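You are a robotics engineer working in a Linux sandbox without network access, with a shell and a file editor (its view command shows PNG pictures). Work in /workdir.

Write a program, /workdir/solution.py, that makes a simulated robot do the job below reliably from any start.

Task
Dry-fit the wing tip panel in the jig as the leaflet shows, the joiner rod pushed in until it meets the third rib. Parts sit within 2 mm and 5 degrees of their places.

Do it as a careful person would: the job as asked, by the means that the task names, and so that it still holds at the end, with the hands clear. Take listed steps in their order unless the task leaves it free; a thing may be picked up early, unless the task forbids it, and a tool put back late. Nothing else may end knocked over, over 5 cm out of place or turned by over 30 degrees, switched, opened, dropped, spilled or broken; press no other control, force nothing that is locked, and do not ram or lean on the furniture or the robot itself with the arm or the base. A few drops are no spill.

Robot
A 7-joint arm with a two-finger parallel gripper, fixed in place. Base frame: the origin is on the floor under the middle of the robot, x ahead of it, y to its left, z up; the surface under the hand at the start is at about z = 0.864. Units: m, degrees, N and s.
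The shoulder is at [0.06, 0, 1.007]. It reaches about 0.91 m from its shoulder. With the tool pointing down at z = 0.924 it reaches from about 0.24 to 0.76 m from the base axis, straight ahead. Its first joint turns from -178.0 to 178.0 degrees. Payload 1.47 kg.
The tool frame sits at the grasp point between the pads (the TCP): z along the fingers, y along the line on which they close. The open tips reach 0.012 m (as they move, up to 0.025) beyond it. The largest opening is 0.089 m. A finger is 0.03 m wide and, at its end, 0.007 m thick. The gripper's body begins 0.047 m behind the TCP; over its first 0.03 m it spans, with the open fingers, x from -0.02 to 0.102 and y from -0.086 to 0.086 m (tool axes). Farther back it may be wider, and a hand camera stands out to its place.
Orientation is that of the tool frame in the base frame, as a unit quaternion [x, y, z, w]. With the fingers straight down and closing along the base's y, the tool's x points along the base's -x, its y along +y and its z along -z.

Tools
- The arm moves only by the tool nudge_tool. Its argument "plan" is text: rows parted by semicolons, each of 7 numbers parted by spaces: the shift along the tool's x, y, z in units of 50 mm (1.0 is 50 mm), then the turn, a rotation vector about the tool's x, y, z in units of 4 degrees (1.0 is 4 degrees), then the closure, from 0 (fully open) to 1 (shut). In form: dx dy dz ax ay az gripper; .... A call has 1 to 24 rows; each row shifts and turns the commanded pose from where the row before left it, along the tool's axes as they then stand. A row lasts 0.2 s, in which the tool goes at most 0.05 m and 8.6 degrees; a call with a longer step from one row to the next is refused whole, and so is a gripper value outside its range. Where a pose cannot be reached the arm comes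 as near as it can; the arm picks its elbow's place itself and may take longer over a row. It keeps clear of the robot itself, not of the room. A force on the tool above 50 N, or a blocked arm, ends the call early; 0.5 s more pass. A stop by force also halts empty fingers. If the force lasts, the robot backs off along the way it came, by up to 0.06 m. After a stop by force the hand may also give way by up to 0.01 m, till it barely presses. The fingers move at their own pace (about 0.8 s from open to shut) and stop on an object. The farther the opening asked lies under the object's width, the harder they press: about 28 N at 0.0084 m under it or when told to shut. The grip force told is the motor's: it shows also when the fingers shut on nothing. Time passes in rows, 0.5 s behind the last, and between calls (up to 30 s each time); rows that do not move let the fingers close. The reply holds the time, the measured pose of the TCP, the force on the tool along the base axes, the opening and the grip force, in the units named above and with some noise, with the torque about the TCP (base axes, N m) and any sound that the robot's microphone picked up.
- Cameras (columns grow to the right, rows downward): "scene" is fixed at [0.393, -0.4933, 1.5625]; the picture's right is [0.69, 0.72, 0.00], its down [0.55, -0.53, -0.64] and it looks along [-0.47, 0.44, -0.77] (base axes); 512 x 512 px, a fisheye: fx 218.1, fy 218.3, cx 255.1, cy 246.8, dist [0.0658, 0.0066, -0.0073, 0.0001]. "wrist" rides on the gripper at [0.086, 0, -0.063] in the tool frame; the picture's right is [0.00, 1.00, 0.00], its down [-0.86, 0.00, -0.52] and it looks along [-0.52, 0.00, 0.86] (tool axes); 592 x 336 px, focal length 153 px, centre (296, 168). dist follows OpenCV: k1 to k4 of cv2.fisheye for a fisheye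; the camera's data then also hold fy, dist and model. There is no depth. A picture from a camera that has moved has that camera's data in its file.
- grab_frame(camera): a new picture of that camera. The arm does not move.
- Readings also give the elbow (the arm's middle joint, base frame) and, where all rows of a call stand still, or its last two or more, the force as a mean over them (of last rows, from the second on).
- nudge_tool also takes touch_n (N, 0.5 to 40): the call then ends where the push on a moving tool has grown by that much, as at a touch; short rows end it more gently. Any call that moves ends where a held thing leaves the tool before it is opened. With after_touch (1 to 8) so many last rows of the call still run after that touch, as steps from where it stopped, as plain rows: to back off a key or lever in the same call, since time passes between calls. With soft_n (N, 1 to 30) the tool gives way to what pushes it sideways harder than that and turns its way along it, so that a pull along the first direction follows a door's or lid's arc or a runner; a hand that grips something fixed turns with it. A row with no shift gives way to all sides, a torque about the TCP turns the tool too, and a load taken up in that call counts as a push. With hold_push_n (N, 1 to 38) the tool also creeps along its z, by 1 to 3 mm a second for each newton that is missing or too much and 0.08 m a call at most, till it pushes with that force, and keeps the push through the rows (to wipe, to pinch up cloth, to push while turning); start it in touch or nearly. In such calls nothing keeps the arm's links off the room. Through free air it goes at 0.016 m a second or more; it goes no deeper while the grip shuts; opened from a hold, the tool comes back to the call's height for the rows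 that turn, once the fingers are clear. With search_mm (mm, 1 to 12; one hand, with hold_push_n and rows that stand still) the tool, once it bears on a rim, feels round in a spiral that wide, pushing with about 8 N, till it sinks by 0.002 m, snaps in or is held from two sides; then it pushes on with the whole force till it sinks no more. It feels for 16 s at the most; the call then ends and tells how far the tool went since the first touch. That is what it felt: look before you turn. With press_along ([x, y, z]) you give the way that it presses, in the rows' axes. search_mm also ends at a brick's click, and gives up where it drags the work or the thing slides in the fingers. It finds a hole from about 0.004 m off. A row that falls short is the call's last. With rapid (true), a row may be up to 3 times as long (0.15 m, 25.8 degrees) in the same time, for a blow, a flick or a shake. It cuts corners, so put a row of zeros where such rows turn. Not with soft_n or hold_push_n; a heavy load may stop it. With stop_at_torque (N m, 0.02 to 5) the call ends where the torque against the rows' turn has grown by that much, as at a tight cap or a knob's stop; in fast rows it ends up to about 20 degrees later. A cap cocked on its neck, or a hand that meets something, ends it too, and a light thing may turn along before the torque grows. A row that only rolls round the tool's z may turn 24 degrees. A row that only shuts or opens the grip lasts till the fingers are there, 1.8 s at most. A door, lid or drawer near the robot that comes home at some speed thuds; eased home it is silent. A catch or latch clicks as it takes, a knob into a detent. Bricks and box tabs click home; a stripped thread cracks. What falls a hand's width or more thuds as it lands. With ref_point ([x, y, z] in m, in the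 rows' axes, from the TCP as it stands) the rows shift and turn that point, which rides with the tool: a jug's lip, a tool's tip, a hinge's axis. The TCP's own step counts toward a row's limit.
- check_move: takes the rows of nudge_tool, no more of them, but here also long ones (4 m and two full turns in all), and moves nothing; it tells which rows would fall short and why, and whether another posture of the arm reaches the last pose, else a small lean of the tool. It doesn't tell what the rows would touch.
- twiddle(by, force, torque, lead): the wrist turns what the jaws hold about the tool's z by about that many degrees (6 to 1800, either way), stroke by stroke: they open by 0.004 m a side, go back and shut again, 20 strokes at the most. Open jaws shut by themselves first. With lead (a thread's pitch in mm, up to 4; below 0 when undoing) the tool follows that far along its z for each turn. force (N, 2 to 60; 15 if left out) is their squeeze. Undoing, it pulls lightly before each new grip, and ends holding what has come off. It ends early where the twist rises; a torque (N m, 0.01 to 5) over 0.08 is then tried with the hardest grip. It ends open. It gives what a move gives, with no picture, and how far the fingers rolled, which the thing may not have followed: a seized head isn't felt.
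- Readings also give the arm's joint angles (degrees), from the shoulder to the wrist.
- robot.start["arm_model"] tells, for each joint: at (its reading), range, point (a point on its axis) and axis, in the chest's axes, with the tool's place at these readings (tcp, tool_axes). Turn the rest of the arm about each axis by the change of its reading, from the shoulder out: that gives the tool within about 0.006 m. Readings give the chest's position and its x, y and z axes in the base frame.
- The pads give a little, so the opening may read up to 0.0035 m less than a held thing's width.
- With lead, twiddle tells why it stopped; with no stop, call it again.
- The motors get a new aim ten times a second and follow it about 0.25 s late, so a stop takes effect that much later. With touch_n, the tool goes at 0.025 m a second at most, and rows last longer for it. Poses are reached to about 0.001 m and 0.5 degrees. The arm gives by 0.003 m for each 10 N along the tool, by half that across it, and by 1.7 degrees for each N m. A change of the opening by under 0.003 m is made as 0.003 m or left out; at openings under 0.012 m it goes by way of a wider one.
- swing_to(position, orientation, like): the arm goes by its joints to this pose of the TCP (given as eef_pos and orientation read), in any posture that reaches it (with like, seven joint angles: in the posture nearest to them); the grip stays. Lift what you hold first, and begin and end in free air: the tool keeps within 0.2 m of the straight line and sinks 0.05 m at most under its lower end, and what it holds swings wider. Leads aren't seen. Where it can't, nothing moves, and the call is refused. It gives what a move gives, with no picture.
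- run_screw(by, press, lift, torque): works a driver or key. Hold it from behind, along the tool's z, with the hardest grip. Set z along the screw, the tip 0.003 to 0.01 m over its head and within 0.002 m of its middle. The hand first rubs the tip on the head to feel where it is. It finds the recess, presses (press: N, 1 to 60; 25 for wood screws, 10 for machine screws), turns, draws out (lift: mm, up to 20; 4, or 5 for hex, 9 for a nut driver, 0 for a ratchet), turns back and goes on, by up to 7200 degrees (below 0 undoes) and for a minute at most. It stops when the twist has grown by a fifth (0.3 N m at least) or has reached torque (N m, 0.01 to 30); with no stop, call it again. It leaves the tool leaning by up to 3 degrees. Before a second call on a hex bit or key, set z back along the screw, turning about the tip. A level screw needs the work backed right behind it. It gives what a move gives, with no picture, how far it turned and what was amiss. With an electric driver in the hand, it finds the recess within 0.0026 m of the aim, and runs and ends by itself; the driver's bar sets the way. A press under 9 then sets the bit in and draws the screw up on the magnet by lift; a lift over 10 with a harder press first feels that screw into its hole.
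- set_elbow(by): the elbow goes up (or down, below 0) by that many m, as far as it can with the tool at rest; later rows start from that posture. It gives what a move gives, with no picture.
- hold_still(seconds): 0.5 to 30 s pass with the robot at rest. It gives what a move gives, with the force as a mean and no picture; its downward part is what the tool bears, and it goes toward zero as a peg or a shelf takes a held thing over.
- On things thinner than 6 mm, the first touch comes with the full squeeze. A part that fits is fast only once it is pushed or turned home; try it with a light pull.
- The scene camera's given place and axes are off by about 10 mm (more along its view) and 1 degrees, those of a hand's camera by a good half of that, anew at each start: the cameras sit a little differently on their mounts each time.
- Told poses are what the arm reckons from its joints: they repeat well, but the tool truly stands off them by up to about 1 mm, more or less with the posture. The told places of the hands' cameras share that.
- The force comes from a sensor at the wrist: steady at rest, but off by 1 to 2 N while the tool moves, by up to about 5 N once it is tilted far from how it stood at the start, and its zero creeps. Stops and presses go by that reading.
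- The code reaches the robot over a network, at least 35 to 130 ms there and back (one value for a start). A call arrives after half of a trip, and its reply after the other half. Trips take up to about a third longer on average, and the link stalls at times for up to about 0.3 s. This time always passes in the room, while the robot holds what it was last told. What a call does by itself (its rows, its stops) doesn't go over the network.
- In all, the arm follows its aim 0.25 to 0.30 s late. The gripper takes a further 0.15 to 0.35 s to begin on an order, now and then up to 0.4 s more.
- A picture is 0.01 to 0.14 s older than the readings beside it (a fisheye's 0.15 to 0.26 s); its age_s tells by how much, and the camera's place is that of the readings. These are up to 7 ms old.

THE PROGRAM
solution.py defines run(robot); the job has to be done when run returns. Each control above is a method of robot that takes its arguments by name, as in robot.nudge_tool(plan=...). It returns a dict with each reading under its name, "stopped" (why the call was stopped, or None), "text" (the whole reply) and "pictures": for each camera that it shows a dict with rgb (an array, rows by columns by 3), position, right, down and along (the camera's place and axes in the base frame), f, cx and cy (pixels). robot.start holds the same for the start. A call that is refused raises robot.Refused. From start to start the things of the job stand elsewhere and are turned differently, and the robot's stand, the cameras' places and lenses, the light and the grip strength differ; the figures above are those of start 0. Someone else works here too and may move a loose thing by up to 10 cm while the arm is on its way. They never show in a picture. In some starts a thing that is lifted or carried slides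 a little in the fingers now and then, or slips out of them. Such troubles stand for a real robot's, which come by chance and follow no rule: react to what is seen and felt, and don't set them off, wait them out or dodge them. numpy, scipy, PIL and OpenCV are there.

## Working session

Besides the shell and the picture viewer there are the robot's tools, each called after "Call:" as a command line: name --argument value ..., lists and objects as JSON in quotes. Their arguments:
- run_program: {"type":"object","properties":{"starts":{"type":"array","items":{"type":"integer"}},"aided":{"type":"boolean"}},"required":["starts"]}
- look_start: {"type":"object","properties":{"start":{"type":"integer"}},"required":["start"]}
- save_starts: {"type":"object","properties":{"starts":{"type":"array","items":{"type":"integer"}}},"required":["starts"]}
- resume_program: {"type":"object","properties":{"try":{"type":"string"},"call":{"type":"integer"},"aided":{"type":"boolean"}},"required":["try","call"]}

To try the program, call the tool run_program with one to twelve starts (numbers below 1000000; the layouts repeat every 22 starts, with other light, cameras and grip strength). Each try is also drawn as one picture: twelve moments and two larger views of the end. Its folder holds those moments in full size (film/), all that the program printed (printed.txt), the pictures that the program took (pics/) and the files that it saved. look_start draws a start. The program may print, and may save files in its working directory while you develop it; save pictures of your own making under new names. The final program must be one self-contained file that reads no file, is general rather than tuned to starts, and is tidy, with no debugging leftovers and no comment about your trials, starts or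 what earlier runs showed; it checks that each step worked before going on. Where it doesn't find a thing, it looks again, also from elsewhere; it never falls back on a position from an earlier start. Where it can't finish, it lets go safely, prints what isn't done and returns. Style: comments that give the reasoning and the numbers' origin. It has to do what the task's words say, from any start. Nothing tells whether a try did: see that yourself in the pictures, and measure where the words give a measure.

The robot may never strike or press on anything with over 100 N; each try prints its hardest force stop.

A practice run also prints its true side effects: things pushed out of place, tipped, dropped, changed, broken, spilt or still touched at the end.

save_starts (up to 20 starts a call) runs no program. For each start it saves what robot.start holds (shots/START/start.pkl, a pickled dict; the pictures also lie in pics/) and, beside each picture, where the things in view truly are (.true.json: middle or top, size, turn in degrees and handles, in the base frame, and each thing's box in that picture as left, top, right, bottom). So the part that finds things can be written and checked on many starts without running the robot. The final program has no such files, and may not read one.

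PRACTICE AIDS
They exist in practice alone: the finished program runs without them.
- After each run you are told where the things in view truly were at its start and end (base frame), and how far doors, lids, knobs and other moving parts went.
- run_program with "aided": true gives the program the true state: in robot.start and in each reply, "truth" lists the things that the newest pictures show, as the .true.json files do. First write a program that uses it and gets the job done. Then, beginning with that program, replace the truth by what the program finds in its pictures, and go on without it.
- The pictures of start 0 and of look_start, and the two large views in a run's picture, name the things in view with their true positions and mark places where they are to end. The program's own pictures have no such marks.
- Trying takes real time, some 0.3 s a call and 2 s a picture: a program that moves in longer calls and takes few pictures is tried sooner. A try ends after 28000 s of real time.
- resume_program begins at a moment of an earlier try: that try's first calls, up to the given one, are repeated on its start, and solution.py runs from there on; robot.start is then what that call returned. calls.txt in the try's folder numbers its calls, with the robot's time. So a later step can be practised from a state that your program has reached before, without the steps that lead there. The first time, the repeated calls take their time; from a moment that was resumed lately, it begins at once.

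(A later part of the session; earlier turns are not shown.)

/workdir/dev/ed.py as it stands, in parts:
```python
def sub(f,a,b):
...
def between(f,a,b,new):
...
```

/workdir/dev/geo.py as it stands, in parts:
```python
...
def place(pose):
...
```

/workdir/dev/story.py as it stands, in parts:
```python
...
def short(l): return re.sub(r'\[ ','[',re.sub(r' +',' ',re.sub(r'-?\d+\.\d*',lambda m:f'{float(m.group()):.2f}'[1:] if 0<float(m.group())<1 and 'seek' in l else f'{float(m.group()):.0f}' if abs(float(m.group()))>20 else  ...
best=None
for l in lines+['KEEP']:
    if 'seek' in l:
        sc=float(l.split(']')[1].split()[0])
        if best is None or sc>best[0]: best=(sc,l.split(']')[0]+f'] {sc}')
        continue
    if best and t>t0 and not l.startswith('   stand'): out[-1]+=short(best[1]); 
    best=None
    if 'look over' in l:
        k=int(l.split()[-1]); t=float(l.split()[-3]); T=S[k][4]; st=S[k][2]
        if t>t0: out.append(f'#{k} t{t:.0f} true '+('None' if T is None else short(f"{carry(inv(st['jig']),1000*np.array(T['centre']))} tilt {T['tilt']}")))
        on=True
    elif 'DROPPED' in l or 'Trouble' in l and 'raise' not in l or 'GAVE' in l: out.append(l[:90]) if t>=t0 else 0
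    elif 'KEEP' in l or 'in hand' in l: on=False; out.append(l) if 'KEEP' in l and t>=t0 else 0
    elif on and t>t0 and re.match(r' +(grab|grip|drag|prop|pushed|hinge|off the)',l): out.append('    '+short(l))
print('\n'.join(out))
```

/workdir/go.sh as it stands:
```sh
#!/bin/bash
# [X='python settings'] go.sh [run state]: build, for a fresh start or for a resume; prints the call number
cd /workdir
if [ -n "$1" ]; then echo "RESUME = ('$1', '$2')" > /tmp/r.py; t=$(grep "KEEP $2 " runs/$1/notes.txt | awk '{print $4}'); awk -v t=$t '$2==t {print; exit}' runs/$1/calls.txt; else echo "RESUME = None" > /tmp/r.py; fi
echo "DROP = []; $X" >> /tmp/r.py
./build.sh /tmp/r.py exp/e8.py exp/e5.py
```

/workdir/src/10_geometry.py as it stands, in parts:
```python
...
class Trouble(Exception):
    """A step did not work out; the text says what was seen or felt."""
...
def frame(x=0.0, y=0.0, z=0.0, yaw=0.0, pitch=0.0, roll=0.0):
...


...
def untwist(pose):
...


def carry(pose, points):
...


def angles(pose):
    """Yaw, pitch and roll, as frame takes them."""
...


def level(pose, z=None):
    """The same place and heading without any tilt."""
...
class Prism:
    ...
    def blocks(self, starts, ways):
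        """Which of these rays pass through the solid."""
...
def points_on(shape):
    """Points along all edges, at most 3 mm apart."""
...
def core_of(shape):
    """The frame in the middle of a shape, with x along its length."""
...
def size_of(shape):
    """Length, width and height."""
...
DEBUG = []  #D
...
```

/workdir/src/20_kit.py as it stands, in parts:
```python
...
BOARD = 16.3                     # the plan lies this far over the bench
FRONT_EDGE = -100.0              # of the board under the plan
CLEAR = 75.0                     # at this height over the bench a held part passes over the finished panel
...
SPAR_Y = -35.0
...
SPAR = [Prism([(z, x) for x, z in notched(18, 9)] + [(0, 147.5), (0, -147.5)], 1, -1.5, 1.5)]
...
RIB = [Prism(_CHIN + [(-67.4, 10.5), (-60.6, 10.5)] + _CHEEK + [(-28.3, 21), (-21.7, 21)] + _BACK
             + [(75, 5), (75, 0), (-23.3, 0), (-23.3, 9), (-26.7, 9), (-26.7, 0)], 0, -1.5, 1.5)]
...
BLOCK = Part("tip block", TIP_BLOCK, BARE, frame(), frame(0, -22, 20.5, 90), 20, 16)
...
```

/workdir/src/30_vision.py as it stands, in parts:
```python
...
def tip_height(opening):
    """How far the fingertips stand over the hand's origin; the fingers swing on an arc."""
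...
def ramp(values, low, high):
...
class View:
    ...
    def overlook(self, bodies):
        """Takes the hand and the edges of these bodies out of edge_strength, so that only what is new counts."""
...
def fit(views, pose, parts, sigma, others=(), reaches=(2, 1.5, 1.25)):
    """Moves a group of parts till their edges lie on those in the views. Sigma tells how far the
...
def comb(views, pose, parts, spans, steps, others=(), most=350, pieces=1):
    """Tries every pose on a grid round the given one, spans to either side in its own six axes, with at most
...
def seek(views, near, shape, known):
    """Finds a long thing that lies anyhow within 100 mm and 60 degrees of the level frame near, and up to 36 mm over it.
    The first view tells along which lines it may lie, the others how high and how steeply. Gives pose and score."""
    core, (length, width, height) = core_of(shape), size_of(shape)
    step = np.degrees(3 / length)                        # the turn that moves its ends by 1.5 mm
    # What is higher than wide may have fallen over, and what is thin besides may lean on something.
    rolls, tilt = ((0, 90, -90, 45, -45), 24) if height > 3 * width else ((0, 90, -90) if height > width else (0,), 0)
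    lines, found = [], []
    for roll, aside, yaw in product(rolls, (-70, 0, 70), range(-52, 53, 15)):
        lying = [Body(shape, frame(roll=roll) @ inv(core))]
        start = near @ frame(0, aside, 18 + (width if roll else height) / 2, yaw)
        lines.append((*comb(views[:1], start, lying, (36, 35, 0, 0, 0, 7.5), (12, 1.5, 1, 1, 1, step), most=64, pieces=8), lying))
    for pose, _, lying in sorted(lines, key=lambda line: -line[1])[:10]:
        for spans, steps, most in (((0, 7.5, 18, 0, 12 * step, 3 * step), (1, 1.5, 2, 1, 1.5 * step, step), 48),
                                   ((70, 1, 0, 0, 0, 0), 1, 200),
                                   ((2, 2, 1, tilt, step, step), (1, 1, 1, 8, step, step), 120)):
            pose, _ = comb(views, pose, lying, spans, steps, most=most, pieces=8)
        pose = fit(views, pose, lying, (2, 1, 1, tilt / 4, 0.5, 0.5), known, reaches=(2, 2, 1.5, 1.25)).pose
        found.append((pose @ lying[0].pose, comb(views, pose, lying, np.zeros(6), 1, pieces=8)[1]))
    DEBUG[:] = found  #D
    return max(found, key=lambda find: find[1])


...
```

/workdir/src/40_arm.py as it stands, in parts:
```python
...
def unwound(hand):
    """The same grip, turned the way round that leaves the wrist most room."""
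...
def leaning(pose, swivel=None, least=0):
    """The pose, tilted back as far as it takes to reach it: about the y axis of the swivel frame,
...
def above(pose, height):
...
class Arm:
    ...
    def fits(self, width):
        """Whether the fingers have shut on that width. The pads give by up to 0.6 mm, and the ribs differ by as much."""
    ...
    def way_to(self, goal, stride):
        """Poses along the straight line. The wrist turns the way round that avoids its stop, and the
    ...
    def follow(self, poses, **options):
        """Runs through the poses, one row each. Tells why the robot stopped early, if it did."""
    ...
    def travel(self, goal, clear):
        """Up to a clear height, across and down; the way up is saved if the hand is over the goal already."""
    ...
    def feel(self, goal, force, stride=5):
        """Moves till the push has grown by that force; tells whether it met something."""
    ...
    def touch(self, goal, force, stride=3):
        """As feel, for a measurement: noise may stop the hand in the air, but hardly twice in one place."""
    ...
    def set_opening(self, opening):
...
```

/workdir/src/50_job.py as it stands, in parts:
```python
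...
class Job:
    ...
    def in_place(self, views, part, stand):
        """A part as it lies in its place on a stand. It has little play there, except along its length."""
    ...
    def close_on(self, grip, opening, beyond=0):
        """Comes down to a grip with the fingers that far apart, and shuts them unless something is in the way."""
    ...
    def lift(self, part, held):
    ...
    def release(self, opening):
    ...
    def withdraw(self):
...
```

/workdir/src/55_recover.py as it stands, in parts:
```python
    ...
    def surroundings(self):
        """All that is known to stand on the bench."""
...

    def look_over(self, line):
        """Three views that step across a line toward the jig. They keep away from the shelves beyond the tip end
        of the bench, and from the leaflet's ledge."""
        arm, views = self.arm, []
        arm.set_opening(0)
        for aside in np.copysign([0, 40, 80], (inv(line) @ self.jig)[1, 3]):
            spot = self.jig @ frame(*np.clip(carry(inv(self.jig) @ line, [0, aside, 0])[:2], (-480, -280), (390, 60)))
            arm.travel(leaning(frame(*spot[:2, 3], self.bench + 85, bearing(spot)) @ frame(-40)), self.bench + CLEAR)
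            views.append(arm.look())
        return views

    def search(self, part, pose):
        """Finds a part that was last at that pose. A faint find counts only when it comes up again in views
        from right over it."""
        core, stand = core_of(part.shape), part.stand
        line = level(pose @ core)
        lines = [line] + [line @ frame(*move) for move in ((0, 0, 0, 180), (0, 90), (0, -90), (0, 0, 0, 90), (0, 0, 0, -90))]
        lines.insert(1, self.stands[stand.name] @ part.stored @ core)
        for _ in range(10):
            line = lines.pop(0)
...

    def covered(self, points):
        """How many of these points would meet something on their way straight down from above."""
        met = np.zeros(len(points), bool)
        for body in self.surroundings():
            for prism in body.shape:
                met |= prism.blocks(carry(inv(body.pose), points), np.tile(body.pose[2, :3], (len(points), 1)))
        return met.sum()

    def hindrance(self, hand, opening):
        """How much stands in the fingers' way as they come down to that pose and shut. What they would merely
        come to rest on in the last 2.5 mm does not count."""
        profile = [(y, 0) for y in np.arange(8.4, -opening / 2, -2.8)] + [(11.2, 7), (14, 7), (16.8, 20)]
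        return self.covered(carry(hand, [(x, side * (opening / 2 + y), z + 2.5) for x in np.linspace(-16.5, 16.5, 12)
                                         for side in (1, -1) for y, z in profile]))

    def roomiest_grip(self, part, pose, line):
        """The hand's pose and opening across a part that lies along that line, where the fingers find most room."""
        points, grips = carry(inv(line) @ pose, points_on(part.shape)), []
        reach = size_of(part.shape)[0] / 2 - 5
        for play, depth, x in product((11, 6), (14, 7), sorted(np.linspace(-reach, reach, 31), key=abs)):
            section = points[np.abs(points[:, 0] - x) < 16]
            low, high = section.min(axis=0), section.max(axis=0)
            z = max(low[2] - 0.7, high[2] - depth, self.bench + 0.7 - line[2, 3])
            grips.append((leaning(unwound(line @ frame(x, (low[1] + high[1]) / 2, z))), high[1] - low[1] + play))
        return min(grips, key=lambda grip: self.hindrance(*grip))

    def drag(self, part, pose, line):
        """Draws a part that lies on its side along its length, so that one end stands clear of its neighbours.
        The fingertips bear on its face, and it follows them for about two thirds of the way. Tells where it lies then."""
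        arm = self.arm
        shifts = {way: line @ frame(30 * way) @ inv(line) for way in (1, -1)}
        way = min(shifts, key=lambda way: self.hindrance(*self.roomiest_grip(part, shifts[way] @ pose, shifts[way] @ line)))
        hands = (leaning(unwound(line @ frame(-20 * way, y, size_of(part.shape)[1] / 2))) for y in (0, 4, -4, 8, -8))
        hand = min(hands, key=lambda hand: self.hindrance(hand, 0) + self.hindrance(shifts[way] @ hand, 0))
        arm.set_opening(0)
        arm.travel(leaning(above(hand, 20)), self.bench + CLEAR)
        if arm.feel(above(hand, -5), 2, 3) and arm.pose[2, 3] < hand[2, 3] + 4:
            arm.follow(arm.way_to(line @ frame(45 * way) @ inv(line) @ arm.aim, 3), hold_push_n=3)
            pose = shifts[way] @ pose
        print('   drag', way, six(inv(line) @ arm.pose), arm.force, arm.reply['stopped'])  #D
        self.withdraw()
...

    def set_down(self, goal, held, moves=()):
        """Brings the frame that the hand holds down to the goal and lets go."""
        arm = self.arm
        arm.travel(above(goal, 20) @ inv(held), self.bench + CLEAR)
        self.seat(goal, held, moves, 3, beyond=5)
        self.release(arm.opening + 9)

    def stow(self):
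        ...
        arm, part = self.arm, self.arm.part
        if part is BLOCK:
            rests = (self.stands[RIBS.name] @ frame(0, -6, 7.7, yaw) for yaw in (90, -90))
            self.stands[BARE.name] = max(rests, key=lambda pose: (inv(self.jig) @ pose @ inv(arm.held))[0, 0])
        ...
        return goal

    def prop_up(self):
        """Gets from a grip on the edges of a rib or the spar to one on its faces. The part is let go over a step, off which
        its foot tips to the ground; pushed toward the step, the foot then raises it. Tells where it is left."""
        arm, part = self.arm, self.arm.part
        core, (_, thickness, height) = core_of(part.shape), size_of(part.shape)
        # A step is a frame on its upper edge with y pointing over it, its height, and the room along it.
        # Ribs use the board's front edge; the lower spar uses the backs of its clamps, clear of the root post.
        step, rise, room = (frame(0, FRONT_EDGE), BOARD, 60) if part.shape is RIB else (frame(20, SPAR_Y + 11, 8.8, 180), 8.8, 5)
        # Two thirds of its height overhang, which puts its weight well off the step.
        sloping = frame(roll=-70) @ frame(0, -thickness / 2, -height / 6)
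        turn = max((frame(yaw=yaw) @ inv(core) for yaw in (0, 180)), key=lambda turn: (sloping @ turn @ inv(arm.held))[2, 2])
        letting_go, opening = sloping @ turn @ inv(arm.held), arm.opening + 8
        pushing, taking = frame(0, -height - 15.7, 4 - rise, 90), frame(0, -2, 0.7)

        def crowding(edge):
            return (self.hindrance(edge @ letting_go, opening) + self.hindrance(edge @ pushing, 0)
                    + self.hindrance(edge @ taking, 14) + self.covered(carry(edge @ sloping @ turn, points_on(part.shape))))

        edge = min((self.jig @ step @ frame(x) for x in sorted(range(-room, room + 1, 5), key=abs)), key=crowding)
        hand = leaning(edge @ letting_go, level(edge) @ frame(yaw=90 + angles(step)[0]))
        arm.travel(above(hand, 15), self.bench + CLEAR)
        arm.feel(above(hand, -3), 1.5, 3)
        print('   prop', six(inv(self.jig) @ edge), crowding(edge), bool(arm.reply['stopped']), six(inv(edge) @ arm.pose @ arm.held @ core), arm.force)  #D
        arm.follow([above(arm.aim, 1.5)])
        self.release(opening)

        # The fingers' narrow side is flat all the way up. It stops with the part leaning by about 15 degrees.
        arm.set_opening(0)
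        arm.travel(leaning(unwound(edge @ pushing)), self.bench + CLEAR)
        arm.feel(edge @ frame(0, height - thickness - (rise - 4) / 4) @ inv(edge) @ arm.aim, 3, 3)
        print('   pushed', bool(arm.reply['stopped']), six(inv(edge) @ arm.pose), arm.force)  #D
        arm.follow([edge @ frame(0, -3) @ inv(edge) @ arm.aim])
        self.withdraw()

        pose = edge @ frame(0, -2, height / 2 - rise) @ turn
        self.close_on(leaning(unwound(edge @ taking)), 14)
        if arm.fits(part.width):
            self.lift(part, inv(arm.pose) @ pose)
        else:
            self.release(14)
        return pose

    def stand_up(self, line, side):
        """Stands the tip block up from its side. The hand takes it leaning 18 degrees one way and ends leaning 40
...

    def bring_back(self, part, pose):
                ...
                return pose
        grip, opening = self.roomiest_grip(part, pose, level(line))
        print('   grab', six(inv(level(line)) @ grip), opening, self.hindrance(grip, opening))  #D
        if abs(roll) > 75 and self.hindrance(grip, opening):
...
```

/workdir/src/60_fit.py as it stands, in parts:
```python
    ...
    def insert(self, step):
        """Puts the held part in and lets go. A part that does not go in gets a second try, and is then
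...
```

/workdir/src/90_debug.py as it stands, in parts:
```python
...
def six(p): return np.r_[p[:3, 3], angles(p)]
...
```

```bash
cd /workdir; cp -r src old/src_031; cat dev/ed.py; cat > /tmp/e.py <<'E'
exec(open('/workdir/dev/ed.py').read())
f='/workdir/src/30_vision.py'
sub(f,"how high and how steeply. Gives pose and score.\"\"\"","how high and how steeply. Gives poses and scores.\"\"\"")
sub(f,"""    DEBUG[:] = found  #D
    return max(found, key=lambda find: find[1])
""","""    DEBUG[:] = found  #D
    return found
""")
f='/workdir/src/55_recover.py'
between(f,"    def look_over(self, line):","    def look_over(self, line):","") if 0 else 0
s=open(f).read()
a=s.index("    def search(self, part, pose):"); b=s.index("    def set_down(self")
s=s[:a]+'''    def covered(self, points):
        """Which of these points would meet something on their way straight down from above."""
        met = np.zeros(len(points), bool)
        for body in self.surroundings():
            for prism in body.shape:
                met |= prism.blocks(carry(inv(body.pose), points), np.tile(body.pose[2, :3], (len(points), 1)))
        return met

    def could_rest(self, part, pose):
        """Whether a part could lie like that: not sunk in the bench, and with its middle between the places where it
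        bears on something. The pictures tell its place to about 3 mm."""
        points, aside = carry(pose, points_on(part.shape)), level(pose @ core_of(part.shape))[:3, 1]
        borne = points[:, 2] < self.bench + 4
        for step in (-3, 0, 3):
            borne |= self.covered(points + step * aside - [0, 0, 4])
        if not borne.any() or points[:, 2].min() < self.bench - 3.5:
            return False
        footing = cv2.convexHull(points[borne, :2].astype(np.float32))
        return cv2.pointPolygonTest(footing, points[:, :2].mean(axis=0).tolist(), True) > -1.5

    def back_in_place(self, views, part):
        """The part as it is seen in its place. What has dropped on its stand may have shifted that, too."""
        stand, load = part.stand, self.load(part.stand)
        rough, _ = comb(views, self.stands[stand.name], load, (8, 8, 0, 0, 0, 4), 1, most=120)
        seen = fit(views, rough, load, (2, 2, 0.5, 0.1, 0.1, 1))
        print('   stand', six(inv(self.stands[stand.name]) @ seen.pose), seen.support)  #D
        if seen.support < 0.55:
            return seen
        self.stands[stand.name] = level(seen.pose, self.bench)
        return self.in_place(views, part, seen.pose)

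    def search(self, part, pose):
        """Finds a part that was last at that pose. A find counts for less if it is far from there, or if nothing
        known would hold it up. A clear one scores 0.33 or more; a fainter one is taken when all looks are spent."""
        core = core_of(part.shape)
        last = level(pose @ core)
        lines = [last @ frame(*move) for move in ((0, 0), (0, 0, 0, 180), (0, 90), (0, -90), (0, 0, 0, 90), (0, 0, 0, -90))]
        lines.insert(1, self.stands[part.stand.name] @ part.stored @ core)
        best, score = None, 0.22
        while lines:
            line = lines.pop(0)
            views = self.look_over(line)
            if part.stand.shape and (seen := self.back_in_place(views, part)).support > 0.6:
                return seen.pose
            known, before = self.surroundings(), score
            for view in views:
                view.overlook(known)
            over_jig = np.all(np.abs((inv(self.jig) @ line)[:2, 3]) < (165, 80))
            for first in range(3):
                for found, clear in seek(views[first:] + views[:first], level(line, self.bench + BOARD * over_jig), part.shape, known):
                    clear *= 1 - 0.25 * ramp(norm((found @ core - last)[:2, 3]), 30, 120)
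                    clear *= 1 if self.could_rest(part, found) else 0.6
                    if clear > score:
                        best, score = found, clear
                print('   seek', six(inv(self.jig) @ (pose if best is None else best) @ core), score)  #D
                if score > 0.45:
                    break
            if best is not None and norm(untwist(inv(line) @ level(best @ core))[[1, 5]]) < 30:
                if score > 0.33:
                    return best
            elif score > before:
                lines.insert(0, level(best @ core))              # a second look, from right over it
        if best is None:
            raise Trouble(f"the {part.name} is nowhere to be seen")
        return best

    def hindrance(self, hand, opening):
        """How much stands in the fingers' way as they come down to that pose and shut. What they would merely
        come to rest on in the last 2.5 mm does not count."""
        profile = [(y, 0) for y in np.arange(8.4, -opening / 2, -2.8)] + [(11.2, 7), (14, 7), (16.8, 20), (19.6, 30)]
        return self.covered(carry(hand, [(x, side * (opening / 2 + y), z + 2.5) for x in np.linspace(-16.5, 16.5, 12)
                                         for side in (1, -1) for y, z in profile])).sum()

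    def roomiest_grip(self, part, pose, line):
        """The hand's pose and opening across a part that lies along that line, where the fingers find most room.
        A rib's round nose would slip out of them, so they keep off that end."""
        points, grips = carry(inv(line) @ pose, points_on(part.shape)), []
        reach = np.copysign(size_of(part.shape)[0] / 2 - 5, (inv(line) @ pose @ core_of(part.shape))[0, 0])
        for play, depth, x in product((12, 8), (14, 7), sorted(reach * np.linspace(-0.5, 1, 19), key=abs)):
            section = points[np.abs(points[:, 0] - x) < 16]
            low, high = section.min(axis=0), section.max(axis=0)
            z = max(low[2] - 0.7, high[2] - depth, self.bench + 0.7 - line[2, 3])
            grips.append((leaning(unwound(line @ frame(x, (low[1] + high[1]) / 2, z))), high[1] - low[1] + play))
        return min(grips, key=lambda grip: self.hindrance(*grip))

    def pin_down(self, part, line):
        """Sets the shut fingertips on the middle of a part that lies on its side. Tells how much higher it is than it seemed."""
        arm = self.arm
        hands = (leaning(unwound(line @ frame(0, y, size_of(part.shape)[1] / 2 - tip_height(0)))) for y in (0, 4, -4, 8, -8))
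        hand = min(hands, key=lambda hand: self.hindrance(hand, 0))
        arm.set_opening(0)
        arm.travel(leaning(above(hand, 15)), self.bench + CLEAR)
        arm.touch(above(hand, -8), 1.5)
        print('   pinned', six(inv(hand) @ arm.pose), arm.force)  #D
        return arm.pose[2, 3] - hand[2, 3]

    def drag_clear(self, part, pose, line):
        """Draws the pinned part to where the fingers find room beside it, if they do not as it lies. Gives the shift.
        The part follows the fingertips for about two thirds of their way."""
        arm = self.arm

        def crowding(move):
            shift, stroke = (line @ frame(*share * move) @ inv(line) for share in (1, 1.4))
            return (self.hindrance(*self.roomiest_grip(part, shift @ pose, shift @ line)) + self.hindrance(stroke @ arm.pose, 0)
                    + self.covered(carry(above(shift @ pose, 2.5), points_on(part.shape))).sum())

        moves = np.array(list(product((0, 15, -15, 30, -30), (0, 6, -6, 12, -12))))
        move = min(sorted(moves, key=norm), key=crowding)
        if move.any():
            arm.follow(arm.way_to(line @ frame(*1.4 * move) @ inv(line) @ arm.aim, 3), hold_push_n=3)
            print('   drag', move, crowding(move), six(inv(line) @ arm.pose), arm.force, arm.reply['stopped'])  #D
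        self.withdraw()
        return move

'''+s[b:]
a=s.index("    def prop_up(self):"); b=s.index("    def stand_up(self")
s=s[:a]+'''    def prop_up(self):
        """Gets from a grip on the edges of a rib or the spar to one on its faces. The part is let go leaning on a step,
        and its foot is pushed toward the step, which raises it. Tells where it is left."""
        arm, part = self.arm, self.arm.part
        core, (_, thickness, height) = core_of(part.shape), size_of(part.shape)
        # A step is a frame on its upper edge with y pointing over it; with it go its height, the room along it and the lean.
        # Ribs use the board's front edge; the lower spar uses the backs of its clamps, clear of the root post.
        step, rise, room, slope = ((frame(0, FRONT_EDGE), BOARD, 90, 35) if part.shape is RIB else
                                   (frame(20, SPAR_Y + 11, 8.8, 180), 8.8, 5, 22))
        # The fingertips' plane runs through the edge. The lower finger, 7.5 mm thick, all but touches the ground as
        # it opens, so that the foot cannot skid away.
        opening = arm.opening + 6
        down = (rise - 0.5) / np.sin(np.radians(slope)) - 7.5 - opening / 2
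        lying = frame(yaw=0 if arm.held[1, 2] > 0 else 180)
        letting_go = frame(roll=slope) @ frame(-(lying @ arm.held @ core)[0, 3], -down) @ lying
        turn = frame(yaw=180 * round(angles(lying @ arm.held @ core)[0] / 180)) @ inv(core)
        pushing, taking = frame(0, -height - 15.7, 4 - rise, 90), frame(0, -2, 0.7)

        def crowding(edge):
            return (self.hindrance(edge @ letting_go, opening) + self.hindrance(edge @ pushing, 0) + self.hindrance(edge @ taking, 14)
                    + self.covered(carry(above(edge @ letting_go @ arm.held, 2), points_on(part.shape))).sum())

        edge = min((self.jig @ step @ frame(x) for x in sorted(range(-room, room + 1, 5), key=abs)), key=crowding)
        hand = leaning(edge @ letting_go, edge @ letting_go @ frame(yaw=90))
        arm.travel(above(hand, 15), self.bench + CLEAR)
        stopped = arm.feel(hand, 2, 3)
        print('   prop', six(inv(self.jig) @ edge), crowding(edge), stopped, six(inv(hand) @ arm.pose), arm.force)  #D
        self.release(opening)

        # The fingers' narrow side is flat all the way up. It stops with the part leaning by about 15 degrees.
        arm.set_opening(0)
        arm.travel(leaning(unwound(edge @ pushing)), self.bench + CLEAR)
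        arm.feel(edge @ frame(0, height - thickness - (rise - 4) / 4) @ inv(edge) @ arm.aim, 12, 3)
        print('   pushed', bool(arm.reply['stopped']), six(inv(edge) @ arm.pose), arm.force)  #D
        arm.follow([edge @ frame(0, -3) @ inv(edge) @ arm.aim])
        self.withdraw()

        pose = edge @ frame(0, -2, height / 2 - rise) @ turn
        self.close_on(leaning(unwound(edge @ taking)), 14)
        if arm.fits(part.width):
            self.lift(part, inv(arm.pose) @ pose)
        else:
            self.release(14)
        return pose

'''+s[b:]
open(f,'w').write(s)
between(f,"        grip, opening = self.roomiest_grip(part, pose, level(line))\n","        if part is BLOCK:\n            self.lift",'''        line, flat = level(line), abs(roll) > 70
        if flat:
            # The pictures tell its height and roll too roughly for a grip on 3 mm of edge.
            higher = self.pin_down(part, line)
            pose, line = above(frame(*line[:3, 3], yaw, pitch, 90 * side) @ inv(core), higher), above(line, higher)
            move = self.drag_clear(part, pose, line) if abs(higher) < 6 else np.zeros(2)
            if move.any() or abs(higher) >= 6:
                return line @ frame(*move) @ inv(line) @ pose
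        grip, opening = self.roomiest_grip(part, pose, line)
        print('   grab', six(inv(line) @ grip), opening, self.hindrance(grip, opening))  #D
        self.close_on(grip, opening, 0 if flat else 2.5)
        if arm.closure < 1 or arm.opening < (6 if flat else 1.5):
            self.release(opening)
            return pose
        # The jaws centre the part, and so make its place between them as it was seen.
        grip = above(grip, arm.pose[2, 3] - grip[2, 3])
''')
E
python3 /tmp/e.py; sed -n '/def bring_back/,/def recover/p' src/55_recover.py
```

```text
def sub(f,a,b):
    f='/workdir/'+f; t=open(f).read(); assert t.count(a)==1,(f,t.count(a),a); open(f,'w').write(t.replace(a,b))
def between(f,a,b,new):
    f='/workdir/'+f; t=open(f).read(); i=t.index(a); j=t.index(b,i+1) if b else len(t); open(f,'w').write(t[:i]+new+t[j:])
    def bring_back(self, part, pose):
        """The next move that brings a strayed part nearer to its place. Tells about where it lies then."""
        arm, core = self.arm, core_of(part.shape)
        yaw, pitch, roll = angles(pose @ core)
        upright = frame(*(pose @ core)[:3, 3], yaw, pitch)
        # The line runs along the part, in the sense that has a fallen part's top on its right.
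        side = 1 if roll > 0 else -1
        line = upright @ frame(yaw=90 - 90 * side)
        if part is BLOCK:
            # A fallen tip block is first laid on the floor of the emptied rib holder, and turned up there.
            bed = self.stands[RIBS.name] @ frame(0, -6, 7.7 + part.width / 2, 180)
            print('   off the bed', six(inv(bed) @ line), roll)  #D
            if abs(roll) > 75 and np.all(np.abs(untwist(inv(bed) @ line)[[0, 1, 2, 5]]) < (30, 8, 4, 10)):
                self.stand_up(level(line), side)
                return pose
        grip, opening = self.roomiest_grip(part, pose, level(line))
        print('   grab', six(inv(level(line)) @ grip), opening, self.hindrance(grip, opening))  #D
        if abs(roll) > 75 and self.hindrance(grip, opening):
            return self.drag(part, pose, level(line))
        # The pictures tell its height to about 2.5 mm, so the fingers go on by that much unless they touch down.
        self.close_on(grip, opening, 2.5)
        if arm.closure < 1 or arm.fits(0):
            self.release(opening)
            return pose
        # The jaws centre the part, and so make its place between them as it was seen.
        grip = above(grip, arm.pose[2, 3] - grip[2, 3])
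        if part is BLOCK:
            self.lift(part, inv(grip) @ pose)
            self.set_down(bed, inv(grip) @ line)
            return bed @ inv(line) @ pose
        if part.shape in (RIB, SPAR) and not arm.fits(part.width):
            self.lift(part, inv(grip) @ pose)
            pose = self.prop_up()
        else:
            self.lift(part, inv(grip) @ upright @ inv(core))
        return self.stow() if arm.part else pose

    def recover(self, part, pose):Traceback (most recent call last):
  File "/tmp/e.py", line 3, in <module>
    sub(f,"how high and how steeply. Gives pose and score.\"\"\"","how high and how steeply. Gives poses and scores.\"\"\"")
    ~~~^^^^^^^^^^^^^^^^^^^^^^^^^^^^^^^^^^^^^^^^^^^^^^^^^^^^^^^^^^^^^^^^^^^^^^^^^^^^^^^^^^^^^^^^^^^^^^^^^^^^^^^^^^^^^^^^^^^^^
  File "<string>", line 2, in sub
FileNotFoundError: [Errno 2] No such file or directory: '/workdir//workdir/src/30_vision.py'
```

```bash
cd /workdir; python3 - <<'E'
s=open('/tmp/e.py').read()
s=s.replace("f='/workdir/src/30_vision.py'","f='src/30_vision.py'").replace("f='/workdir/src/55_recover.py'","f='src/55_recover.py'")
a=s.index("s=s[:a]+'''    def prop_up(self):"); b=s.index("open(f,'w').write(s)")
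s=s[:a]+"""s=s[:a]+'''    def prop_rib(self):
        \"\"\"Leans a rib that is held by its edges on the board's front edge, and pushes its foot toward the board,
        which raises it. Gives a frame on that edge, with y pointing over the board, and the rib's pose.\"\"\"
        arm, core, slope = self.arm, core_of(RIB), 35
        # The fingertips' plane runs through the edge. The lower finger, 7.5 mm thick, all but touches the bench as
        # it opens, so that the foot cannot skid away.
        opening = arm.opening + 6
        down = (BOARD - 0.5) / np.sin(np.radians(slope)) - 7.5 - opening / 2
        crown_up = frame(yaw=0 if arm.held[1, 2] > 0 else 180)
        lying = crown_up @ arm.held @ core
        letting_go = frame(roll=slope) @ frame(-lying[0, 3], -down) @ crown_up
        # The fingers push with their narrow side, which is flat all the way up, and pass over the stick rest's floor.
        pushing = frame(0, -42, 4 - BOARD, 90)

        def crowding(edge):
            return (self.hindrance(edge @ letting_go, opening) + self.hindrance(edge @ pushing, 0)
                    + self.hindrance(edge @ frame(0, -2, 0.7), 14)
                    + self.covered(carry(above(edge @ letting_go @ arm.held, 2), points_on(RIB))).sum())

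        edge = min((self.jig @ frame(x, FRONT_EDGE) for x in sorted(range(-90, 91, 5), key=abs)), key=crowding)
        arm.travel(above(edge @ letting_go, 15), self.bench + CLEAR)
        arm.feel(edge @ letting_go, 2, 3)
        print('   prop', six(inv(self.jig) @ edge), crowding(edge), bool(arm.reply['stopped']), six(inv(edge @ letting_go) @ arm.pose), arm.force)  #D
        self.release(opening)

        arm.set_opening(0)
        arm.travel(leaning(unwound(edge @ pushing)), self.bench + CLEAR)
        # The push takes up to 5 N, and ends with the rib leaning by 15 degrees.
        arm.feel(edge @ frame(0, 20.2) @ inv(edge) @ arm.aim, 12, 3)
        print('   pushed', bool(arm.reply['stopped']), six(inv(edge) @ arm.pose), arm.force)  #D
        arm.follow([edge @ frame(0, -3) @ inv(edge) @ arm.aim])
        self.withdraw()
        return edge, edge @ frame(0, -2, 13.5 - BOARD, 180 * round(angles(lying)[0] / 180)) @ inv(core)

    def prop_spar(self):
        \"\"\"Lays the spar, which is held by its edges, on the clamps, clear of the root post. Between two of them one finger
        pushes it back till its foot tips onto the plan, and the other then pushes the foot in. Gives as prop_rib does.\"\"\"
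        arm, held = self.arm, self.arm.held @ core_of(SPAR)
        edge = self.jig @ frame(35, SPAR_Y + 11, 8.8, 180)
        lying = (edge @ frame(0, 3, 1.5, roll=-90) @ frame(yaw=yaw) for yaw in (0, 180))
        self.set_down(max(lying, key=lambda goal: (goal @ inv(held))[2, 2]), held)
        arm.set_opening(30)
        arm.travel(leaning(unwound(edge @ frame(0, 3, -8))), self.bench + CLEAR)
        arm.grip(21)
        start = arm.aim
        for y in (-6.5, 2, -1):
            arm.feel(edge @ frame(0, y) @ inv(edge) @ start, 12, 2)
            print('   pushed', bool(arm.reply['stopped']), six(inv(edge) @ arm.pose), arm.force)  #D
        return edge, edge @ frame(0, -2, -8.8)

    def take_by_faces(self, part):
        \"\"\"Changes from a grip on the edges of a rib or the spar to one on its faces. Tells where the part was left.\"\"\"
        edge, pose = self.prop_rib() if part.shape is RIB else self.prop_spar()
        self.close_on(leaning(unwound(edge @ frame(0, -2, 0.7 if part.shape is RIB else -4))), 16)
        if self.arm.fits(part.width):
            self.lift(part, inv(self.arm.pose) @ pose)
        else:
            self.release(16)
        return pose

'''+s[b:]
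"""+s[b:]+"""
sub(f,"pose = self.prop_up()","pose = self.take_by_faces(part)")
"""
open('/tmp/e.py','w').write(s)
E
python3 /tmp/e.py; X='DROP=["spar","rib1","rib2","rib3"]; LAST="rib3"' ./go.sh; sed -i 's/grab|grip|drag|prop/grab|grip|pinned|drag|prop/' dev/story.py; sed -n '/def bring_back/,/def recover/p' src/55_recover.py | sed -n 14,50p
```

```text
                self.stand_up(level(line), side)
                return pose
        line, flat = level(line), abs(roll) > 70
        if flat:
            # The pictures tell its height and roll too roughly for a grip on 3 mm of edge.
            higher = self.pin_down(part, line)
            pose, line = above(frame(*line[:3, 3], yaw, pitch, 90 * side) @ inv(core), higher), above(line, higher)
            move = self.drag_clear(part, pose, line) if abs(higher) < 6 else np.zeros(2)
            if move.any() or abs(higher) >= 6:
                return line @ frame(*move) @ inv(line) @ pose
        grip, opening = self.roomiest_grip(part, pose, line)
        print('   grab', six(inv(line) @ grip), opening, self.hindrance(grip, opening))  #D
        self.close_on(grip, opening, 0 if flat else 2.5)
        if arm.closure < 1 or arm.opening < (6 if flat else 1.5):
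            self.release(opening)
            return pose
        # The jaws centre the part, and so make its place between them as it was seen.
        grip = above(grip, arm.pose[2, 3] - grip[2, 3])
        if part is BLOCK:
            self.lift(part, inv(grip) @ pose)
            self.set_down(bed, inv(grip) @ line)
            return bed @ inv(line) @ pose
        if part.shape in (RIB, SPAR) and not arm.fits(part.width):
            self.lift(part, inv(grip) @ pose)
            pose = self.take_by_faces(part)
        else:
            self.lift(part, inv(grip) @ upright @ inv(core))
        return self.stow() if arm.part else pose

    def recover(self, part, pose):
```

Call:
run_program --starts '[38,41,42,47,40,46]' --aided true

```text
start 38: the program ran to its end; ended at 2019 s after 586 calls; force stops 0; side effects: none; picture: runs/033_start38/film.png
truly, at the start (base frame, m): slotted main spar middle [0.215, 0.401, 0.884], turned -47.0 degrees; notched trailing edge middle [0.24, 0.424, 0.886], turned -47.0 degrees; bored root rib middle [0.485, 0.215, 0.886], turned -48.0 degrees; bored root rib middle [0.429, 0.278, 0.886], turned -48.0 degrees; outer rib middle [0.41, 0.299, 0.886], turned -48.0 degrees; outer rib middle [0.448, 0.257, 0.886], turned -48.0 degrees; outer rib middle [0.466, 0.236, 0.886], turned -48.0 degrees; outer rib middle [0.504, 0.195, 0.886], turned -48.0 degrees; slotted tip block middle [0.039, 0.707, 0.877], turned 90.0 degrees; leading edge dowel middle [0.18, 0.369, 0.883], turned -47.0 degrees; square top spar middle [0.198, 0.384, 0.883], turned -47.0 degrees; rib holder middle [0.455, 0.245, 0.872], turned -48.0 degrees; stick rest middle [0.214, 0.399, 0.873], turned -47.0 degrees
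truly, at the end (base frame, m): slotted main spar middle [0.314, 0.499, 0.889], turned -45.0 degrees; notched trailing edge middle [0.39, 0.574, 0.884], turned -45.0 degrees; bored root rib middle [0.244, 0.438, 0.865], turned -112.0 degrees; bored root rib middle [0.244, 0.605, 0.893], turned -45.0 degrees; outer rib middle [0.411, 0.298, 0.886], turned -48.0 degrees; outer rib middle [0.448, 0.256, 0.886], turned -48.0 degrees; outer rib middle [0.467, 0.235, 0.886], turned -48.0 degrees; outer rib middle [0.505, 0.194, 0.886], turned -48.0 degrees; slotted tip block middle [0.039, 0.707, 0.877], turned 90.0 degrees; leading edge dowel middle [0.14, 0.364, 0.883], turned -47.0 degrees; square top spar middle [0.158, 0.381, 0.883], turned -47.0 degrees; carbon joiner rod middle [0.019, 0.549, 0.884], turned -43.0 degrees; stick rest middle [0.174, 0.396, 0.873], turned -47.0 degrees; joiner rest middle [0.02, 0.55, 0.873], turned -43.0 degrees; upper right workbench drawer middle [0.283, 0.47, 0.72], slid to 0.0 (shut 0.0, open 0.3); lower right workbench drawer middle [0.283, 0.47, 0.626], slid to 0.0 (shut 0.0, open 0.3)
truly, parts that move: upper right workbench drawer slides from 0 (shut) to 300 (open) mm: 0 at the start, 0 to 0 on the way, 0 at the end; lower right workbench drawer slides from 0 (shut) to 300 (open) mm: 0 at the start, 0 to 0 on the way, 0 at the end
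Trouble('the rib 5 of the holder could not be brought back')

start 41: the program ran to its end; ended at 560 s after 332 calls; force stops 0; side effects: none; picture: runs/033_start41/film.png
truly, at the start (base frame, m): slotted main spar middle [0.213, 0.381, 0.884], turned -44.0 degrees; notched trailing edge middle [0.236, 0.405, 0.886], turned -44.0 degrees; bored root rib middle [0.558, 0.236, 0.886], turned -64.0 degrees; bored root rib middle [0.521, 0.311, 0.886], turned -64.0 degrees; outer rib middle [0.509, 0.336, 0.886], turned -64.0 degrees; outer rib middle [0.533, 0.286, 0.886], turned -64.0 degrees; outer rib middle [0.546, 0.261, 0.886], turned -64.0 degrees; outer rib middle [0.571, 0.21, 0.886], turned -64.0 degrees; slotted tip block middle [0.065, 0.756, 0.877], turned 109.0 degrees; leading edge dowel middle [0.179, 0.347, 0.883], turned -44.0 degrees; square top spar middle [0.196, 0.364, 0.883], turned -44.0 degrees; carbon joiner rod middle [0.059, 0.564, 0.884], turned -54.0 degrees; stick rest middle [0.211, 0.379, 0.873], turned -44.0 degrees; joiner rest middle [0.06, 0.565, 0.873], turned -54.0 degrees
truly, at the end (base frame, m): slotted main spar middle [0.314, 0.499, 0.889], turned -45.0 degrees; notched trailing edge middle [0.39, 0.574, 0.884], turned -45.0 degrees; bored root rib middle [0.279, 0.569, 0.893], turned -45.0 degrees; bored root rib middle [0.244, 0.605, 0.893], turned -45.0 degrees; outer rib middle [0.314, 0.534, 0.893], turned -46.0 degrees; outer rib middle [0.533, 0.287, 0.886], turned -64.0 degrees; outer rib middle [0.545, 0.261, 0.886], turned -64.0 degrees; outer rib middle [0.57, 0.211, 0.886], turned -64.0 degrees; slotted tip block middle [0.065, 0.756, 0.877], turned 109.0 degrees; leading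 edge dowel middle [0.179, 0.347, 0.883], turned -45.0 degrees; square top spar middle [0.196, 0.364, 0.883], turned -45.0 degrees; carbon joiner rod middle [0.059, 0.564, 0.884], turned -54.0 degrees; stick rest middle [0.211, 0.38, 0.873], turned -45.0 degrees; joiner rest middle [0.06, 0.565, 0.873], turned -54.0 degrees; wing panel leaflet middle [0.547, 0.646, 1.179], turned -45.0 degrees; waxed paper carton middle [0.615, 0.502, 0.889], turned -51.0 degrees

start 42: the program ran to its end; ended at 891 s after 417 calls; force stops 0; side effects: none; picture: runs/033_start42/film.png
truly, at the start (base frame, m): slotted main spar middle [0.285, 0.389, 0.884], turned -37.0 degrees; notched trailing edge middle [0.306, 0.416, 0.886], turned -37.0 degrees; bored root rib middle [0.643, 0.316, 0.886], turned -12.0 degrees; bored root rib middle [0.56, 0.333, 0.886], turned -12.0 degrees; outer rib middle [0.533, 0.339, 0.886], turned -12.0 degrees; outer rib middle [0.588, 0.327, 0.886], turned -12.0 degrees; outer rib middle [0.615, 0.322, 0.886], turned -12.0 degrees; outer rib middle [0.67, 0.31, 0.886], turned -12.0 degrees; slotted tip block middle [0.154, 0.762, 0.877], turned -8.0 degrees; leading edge dowel middle [0.257, 0.351, 0.883], turned -37.0 degrees; square top spar middle [0.271, 0.37, 0.883], turned -37.0 degrees; carbon joiner rod middle [0.063, 0.556, 0.884], turned -53.0 degrees
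truly, at the end (base frame, m): slotted main spar middle [0.349, 0.534, 0.889], turned -45.0 degrees; notched trailing edge middle [0.426, 0.61, 0.884], turned -45.0 degrees; bored root rib middle [0.314, 0.605, 0.893], turned -45.0 degrees; bored root rib middle [0.279, 0.641, 0.893], turned -45.0 degrees; outer rib middle [0.349, 0.569, 0.893], turned -46.0 degrees; outer rib middle [0.587, 0.327, 0.886], turned -12.0 degrees; outer rib middle [0.615, 0.322, 0.886], turned -12.0 degrees; outer rib middle [0.669, 0.31, 0.886], turned -12.0 degrees; slotted tip block middle [0.154, 0.762, 0.877], turned -8.0 degrees; leading edge dowel middle [0.258, 0.353, 0.883], turned -37.0 degrees; square top spar middle [0.272, 0.371, 0.883], turned -37.0 degrees; carbon joiner rod middle [0.063, 0.556, 0.884], turned -53.0 degrees; stick rest middle [0.285, 0.389, 0.873], turned -37.0 degrees; upper right workbench drawer middle [0.319, 0.505, 0.72], slid to 0.0 (shut 0.0, open 0.3); joiner rest middle [0.064, 0.557, 0.873], turned -53.0 degrees; wing panel leaflet middle [0.582, 0.674, 1.179], turned -46.0 degrees
truly, parts that move: upper right workbench drawer slides from 0 (shut) to 300 (open) mm: 0 at the start, 0 to 0 on the way, 0 at the end

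start 47: the program ran to its end; ended at 568 s after 219 calls; force stops 0; side effects: none; picture: runs/033_start47/film.png
truly, at the start (base frame, m): slotted main spar middle [0.116, 0.417, 0.884], turned -47.0 degrees; notched trailing edge middle [0.14, 0.44, 0.886], turned -47.0 degrees; bored root rib middle [0.479, 0.205, 0.886], turned -27.0 degrees; bored root rib middle [0.404, 0.243, 0.886], turned -27.0 degrees; outer rib middle [0.379, 0.256, 0.886], turned -27.0 degrees; outer rib middle [0.429, 0.231, 0.886], turned -27.0 degrees; outer rib middle [0.454, 0.218, 0.886], turned -27.0 degrees; outer rib middle [0.504, 0.193, 0.886], turned -27.0 degrees; slotted tip block middle [0.039, 0.669, 0.877], turned -143.0 degrees; leading edge dowel middle [0.081, 0.384, 0.883], turned -47.0 degrees; square top spar middle [0.098, 0.4, 0.883], turned -47.0 degrees; carbon joiner rod middle [-0.094, 0.614, 0.884], turned -58.0 degrees; stick rest middle [0.114, 0.416, 0.873], turned -47.0 degrees; joiner rest middle [-0.093, 0.614, 0.873], turned -58.0 degrees; wing panel leaflet middle [0.476, 0.646, 1.179], turned -45.0 degrees
truly, at the end (base frame, m): slotted main spar middle [0.283, 0.488, 0.881], turned 135.0 degrees; notched trailing edge middle [0.141, 0.435, 0.886], turned -47.0 degrees; bored root rib middle [0.479, 0.205, 0.886], turned -27.0 degrees; bored root rib middle [0.404, 0.243, 0.886], turned -27.0 degrees; outer rib middle [0.379, 0.256, 0.886], turned -27.0 degrees; outer rib middle [0.429, 0.231, 0.886], turned -27.0 degrees; outer rib middle [0.454, 0.218, 0.886], turned -27.0 degrees; outer rib middle [0.504, 0.193, 0.886], turned -27.0 degrees; slotted tip block middle [0.039, 0.669, 0.877], turned -143.0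 degrees; leading edge dowel middle [0.082, 0.38, 0.883], turned -47.0 degrees; square top spar middle [0.099, 0.396, 0.883], turned -47.0 degrees; carbon joiner rod middle [-0.094, 0.614, 0.884], turned -58.0 degrees; stick rest middle [0.115, 0.411, 0.873], turned -47.0 degrees; waxed paper carton middle [0.544, 0.502, 0.889], turned -51.0 degrees; wing panel leaflet middle [0.476, 0.646, 1.179], turned -45.0 degrees; rib holder middle [0.44, 0.222, 0.872], turned -27.0 degrees
Trouble('the main spar could not be brought back')

start 40: the program ran to its end; ended at 362 s after 175 calls; force stops 0; side effects: none; picture: runs/033_start40/film.png
truly, at the start (base frame, m): slotted main spar middle [0.476, 0.179, 0.884], turned -95.0 degrees; notched trailing edge middle [0.51, 0.176, 0.886], turned -95.0 degrees; bored root rib middle [0.683, -0.133, 0.886], turned -77.0 degrees; bored root rib middle [0.664, -0.051, 0.886], turned -77.0 degrees; outer rib middle [0.658, -0.024, 0.886], turned -77.0 degrees; outer rib middle [0.67, -0.078, 0.886], turned -77.0 degrees; outer rib middle [0.677, -0.105, 0.886], turned -77.0 degrees; outer rib middle [0.69, -0.16, 0.886], turned -77.0 degrees; slotted tip block middle [0.47, 0.578, 0.877], turned 5.0 degrees; leading edge dowel middle [0.429, 0.183, 0.883], turned -95.0 degrees; square top spar middle [0.453, 0.181, 0.883], turned -95.0 degrees; carbon joiner rod middle [0.526, 0.573, 0.884], turned -97.0 degrees; stick rest middle [0.474, 0.18, 0.873], turned -95.0 degrees; rib holder middle [0.671, -0.092, 0.872], turned -77.0 degrees
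truly, at the end (base frame, m): slotted main spar middle [0.625, 0.23, 0.889], turned -90.0 degrees; notched trailing edge middle [0.732, 0.23, 0.884], turned -90.0 degrees; bored root rib middle [0.683, -0.133, 0.886], turned -77.0 degrees; bored root rib middle [0.665, -0.06, 0.881], turned 103.0 degrees; outer rib middle [0.658, -0.024, 0.886], turned -77.0 degrees; outer rib middle [0.671, -0.078, 0.886], turned -77.0 degrees; outer rib middle [0.677, -0.105, 0.886], turned -77.0 degrees; outer rib middle [0.69, -0.16, 0.886], turned -77.0 degrees; slotted tip block middle [0.47, 0.578, 0.877], turned 5.0 degrees; leading edge dowel middle [0.43, 0.184, 0.883], turned -95.0 degrees; square top spar middle [0.453, 0.182, 0.883], turned -95.0 degrees; carbon joiner rod middle [0.526, 0.573, 0.884], turned -97.0 degrees; rib holder middle [0.671, -0.092, 0.872], turned -77.0 degrees; waxed paper carton middle [0.84, 0.02, 0.889], turned -96.0 degrees; wing panel leaflet middle [0.895, 0.165, 1.179], turned -89.0 degrees; stick rest middle [0.475, 0.18, 0.873], turned -95.0 degrees
Trouble('the arm did not get through (out of reach)')

start 46: the program ran to its end; ended at 397 s after 166 calls; force stops 0; side effects: wj spar is still touched; picture: runs/033_start46/film.png
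truly, at the start (base frame, m): slotted main spar middle [0.197, 0.34, 0.884], turned -48.0 degrees; notched trailing edge middle [0.223, 0.362, 0.886], turned -48.0 degrees; bored root rib middle [0.528, 0.238, 0.886], turned -36.0 degrees; bored root rib middle [0.46, 0.288, 0.886], turned -36.0 degrees; outer rib middle [0.437, 0.304, 0.886], turned -36.0 degrees; outer rib middle [0.483, 0.271, 0.886], turned -36.0 degrees; outer rib middle [0.506, 0.255, 0.886], turned -36.0 degrees; outer rib middle [0.551, 0.222, 0.886], turned -36.0 degrees; slotted tip block middle [0.075, 0.724, 0.877], turned 169.0 degrees; leading edge dowel middle [0.162, 0.308, 0.883], turned -48.0 degrees; square top spar middle [0.179, 0.324, 0.883], turned -48.0 degrees; carbon joiner rod middle [0.018, 0.508, 0.884], turned -59.0 degrees; stick rest middle [0.196, 0.338, 0.873], turned -48.0 degrees; joiner rest middle [0.018, 0.509, 0.873], turned -59.0 degrees; wing panel leaflet middle [0.524, 0.61, 1.179], turned -45.0 degrees; rib holder middle [0.493, 0.261, 0.872], turned -36.0 degrees
truly, at the end (base frame, m): slotted main spar middle [0.322, 0.457, 0.889], turned -45.0 degrees; notched trailing edge middle [0.222, 0.362, 0.886], turned -49.0 degrees; bored root rib middle [0.528, 0.238, 0.886], turned -36.0 degrees; bored root rib middle [0.46, 0.288, 0.886], turned -36.0 degrees; outer rib middle [0.437, 0.304, 0.886], turned -36.0 degrees; outer rib middle [0.483, 0.271, 0.886], turned -36.0 degrees; outer rib middle [0.506, 0.255, 0.886], turned -36.0 degrees; outer rib middle [0.551, 0.222, 0.886], turned -36.0 degrees; slotted tip block middle [0.075, 0.724, 0.877], turned 169.0 degrees; leading edge dowel middle [0.161, 0.308, 0.883], turned -49.0 degrees; square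 top spar middle [0.179, 0.323, 0.883], turned -49.0 degrees; stick rest middle [0.195, 0.338, 0.873], turned -49.0 degrees; upper right workbench drawer middle [0.248, 0.434, 0.72], slid to 0.0 (shut 0.0, open 0.3); rib holder middle [0.493, 0.261, 0.872], turned -36.0 degrees; waxed paper carton middle [0.58, 0.467, 0.889], turned -51.0 degrees; joiner rest middle [0.018, 0.509, 0.873], turned -59.0 degrees
truly, parts that move: upper right workbench drawer slides from 0 (shut) to 300 (open) mm: 0 at the start, 0 to 0 on the way, 0 at the end; lower right workbench drawer slides from 0 (shut) to 300 (open) mm: 0 at the start, 0 to 0 on the way, 0 at the end
Trouble('the hand met something on its way down')
```

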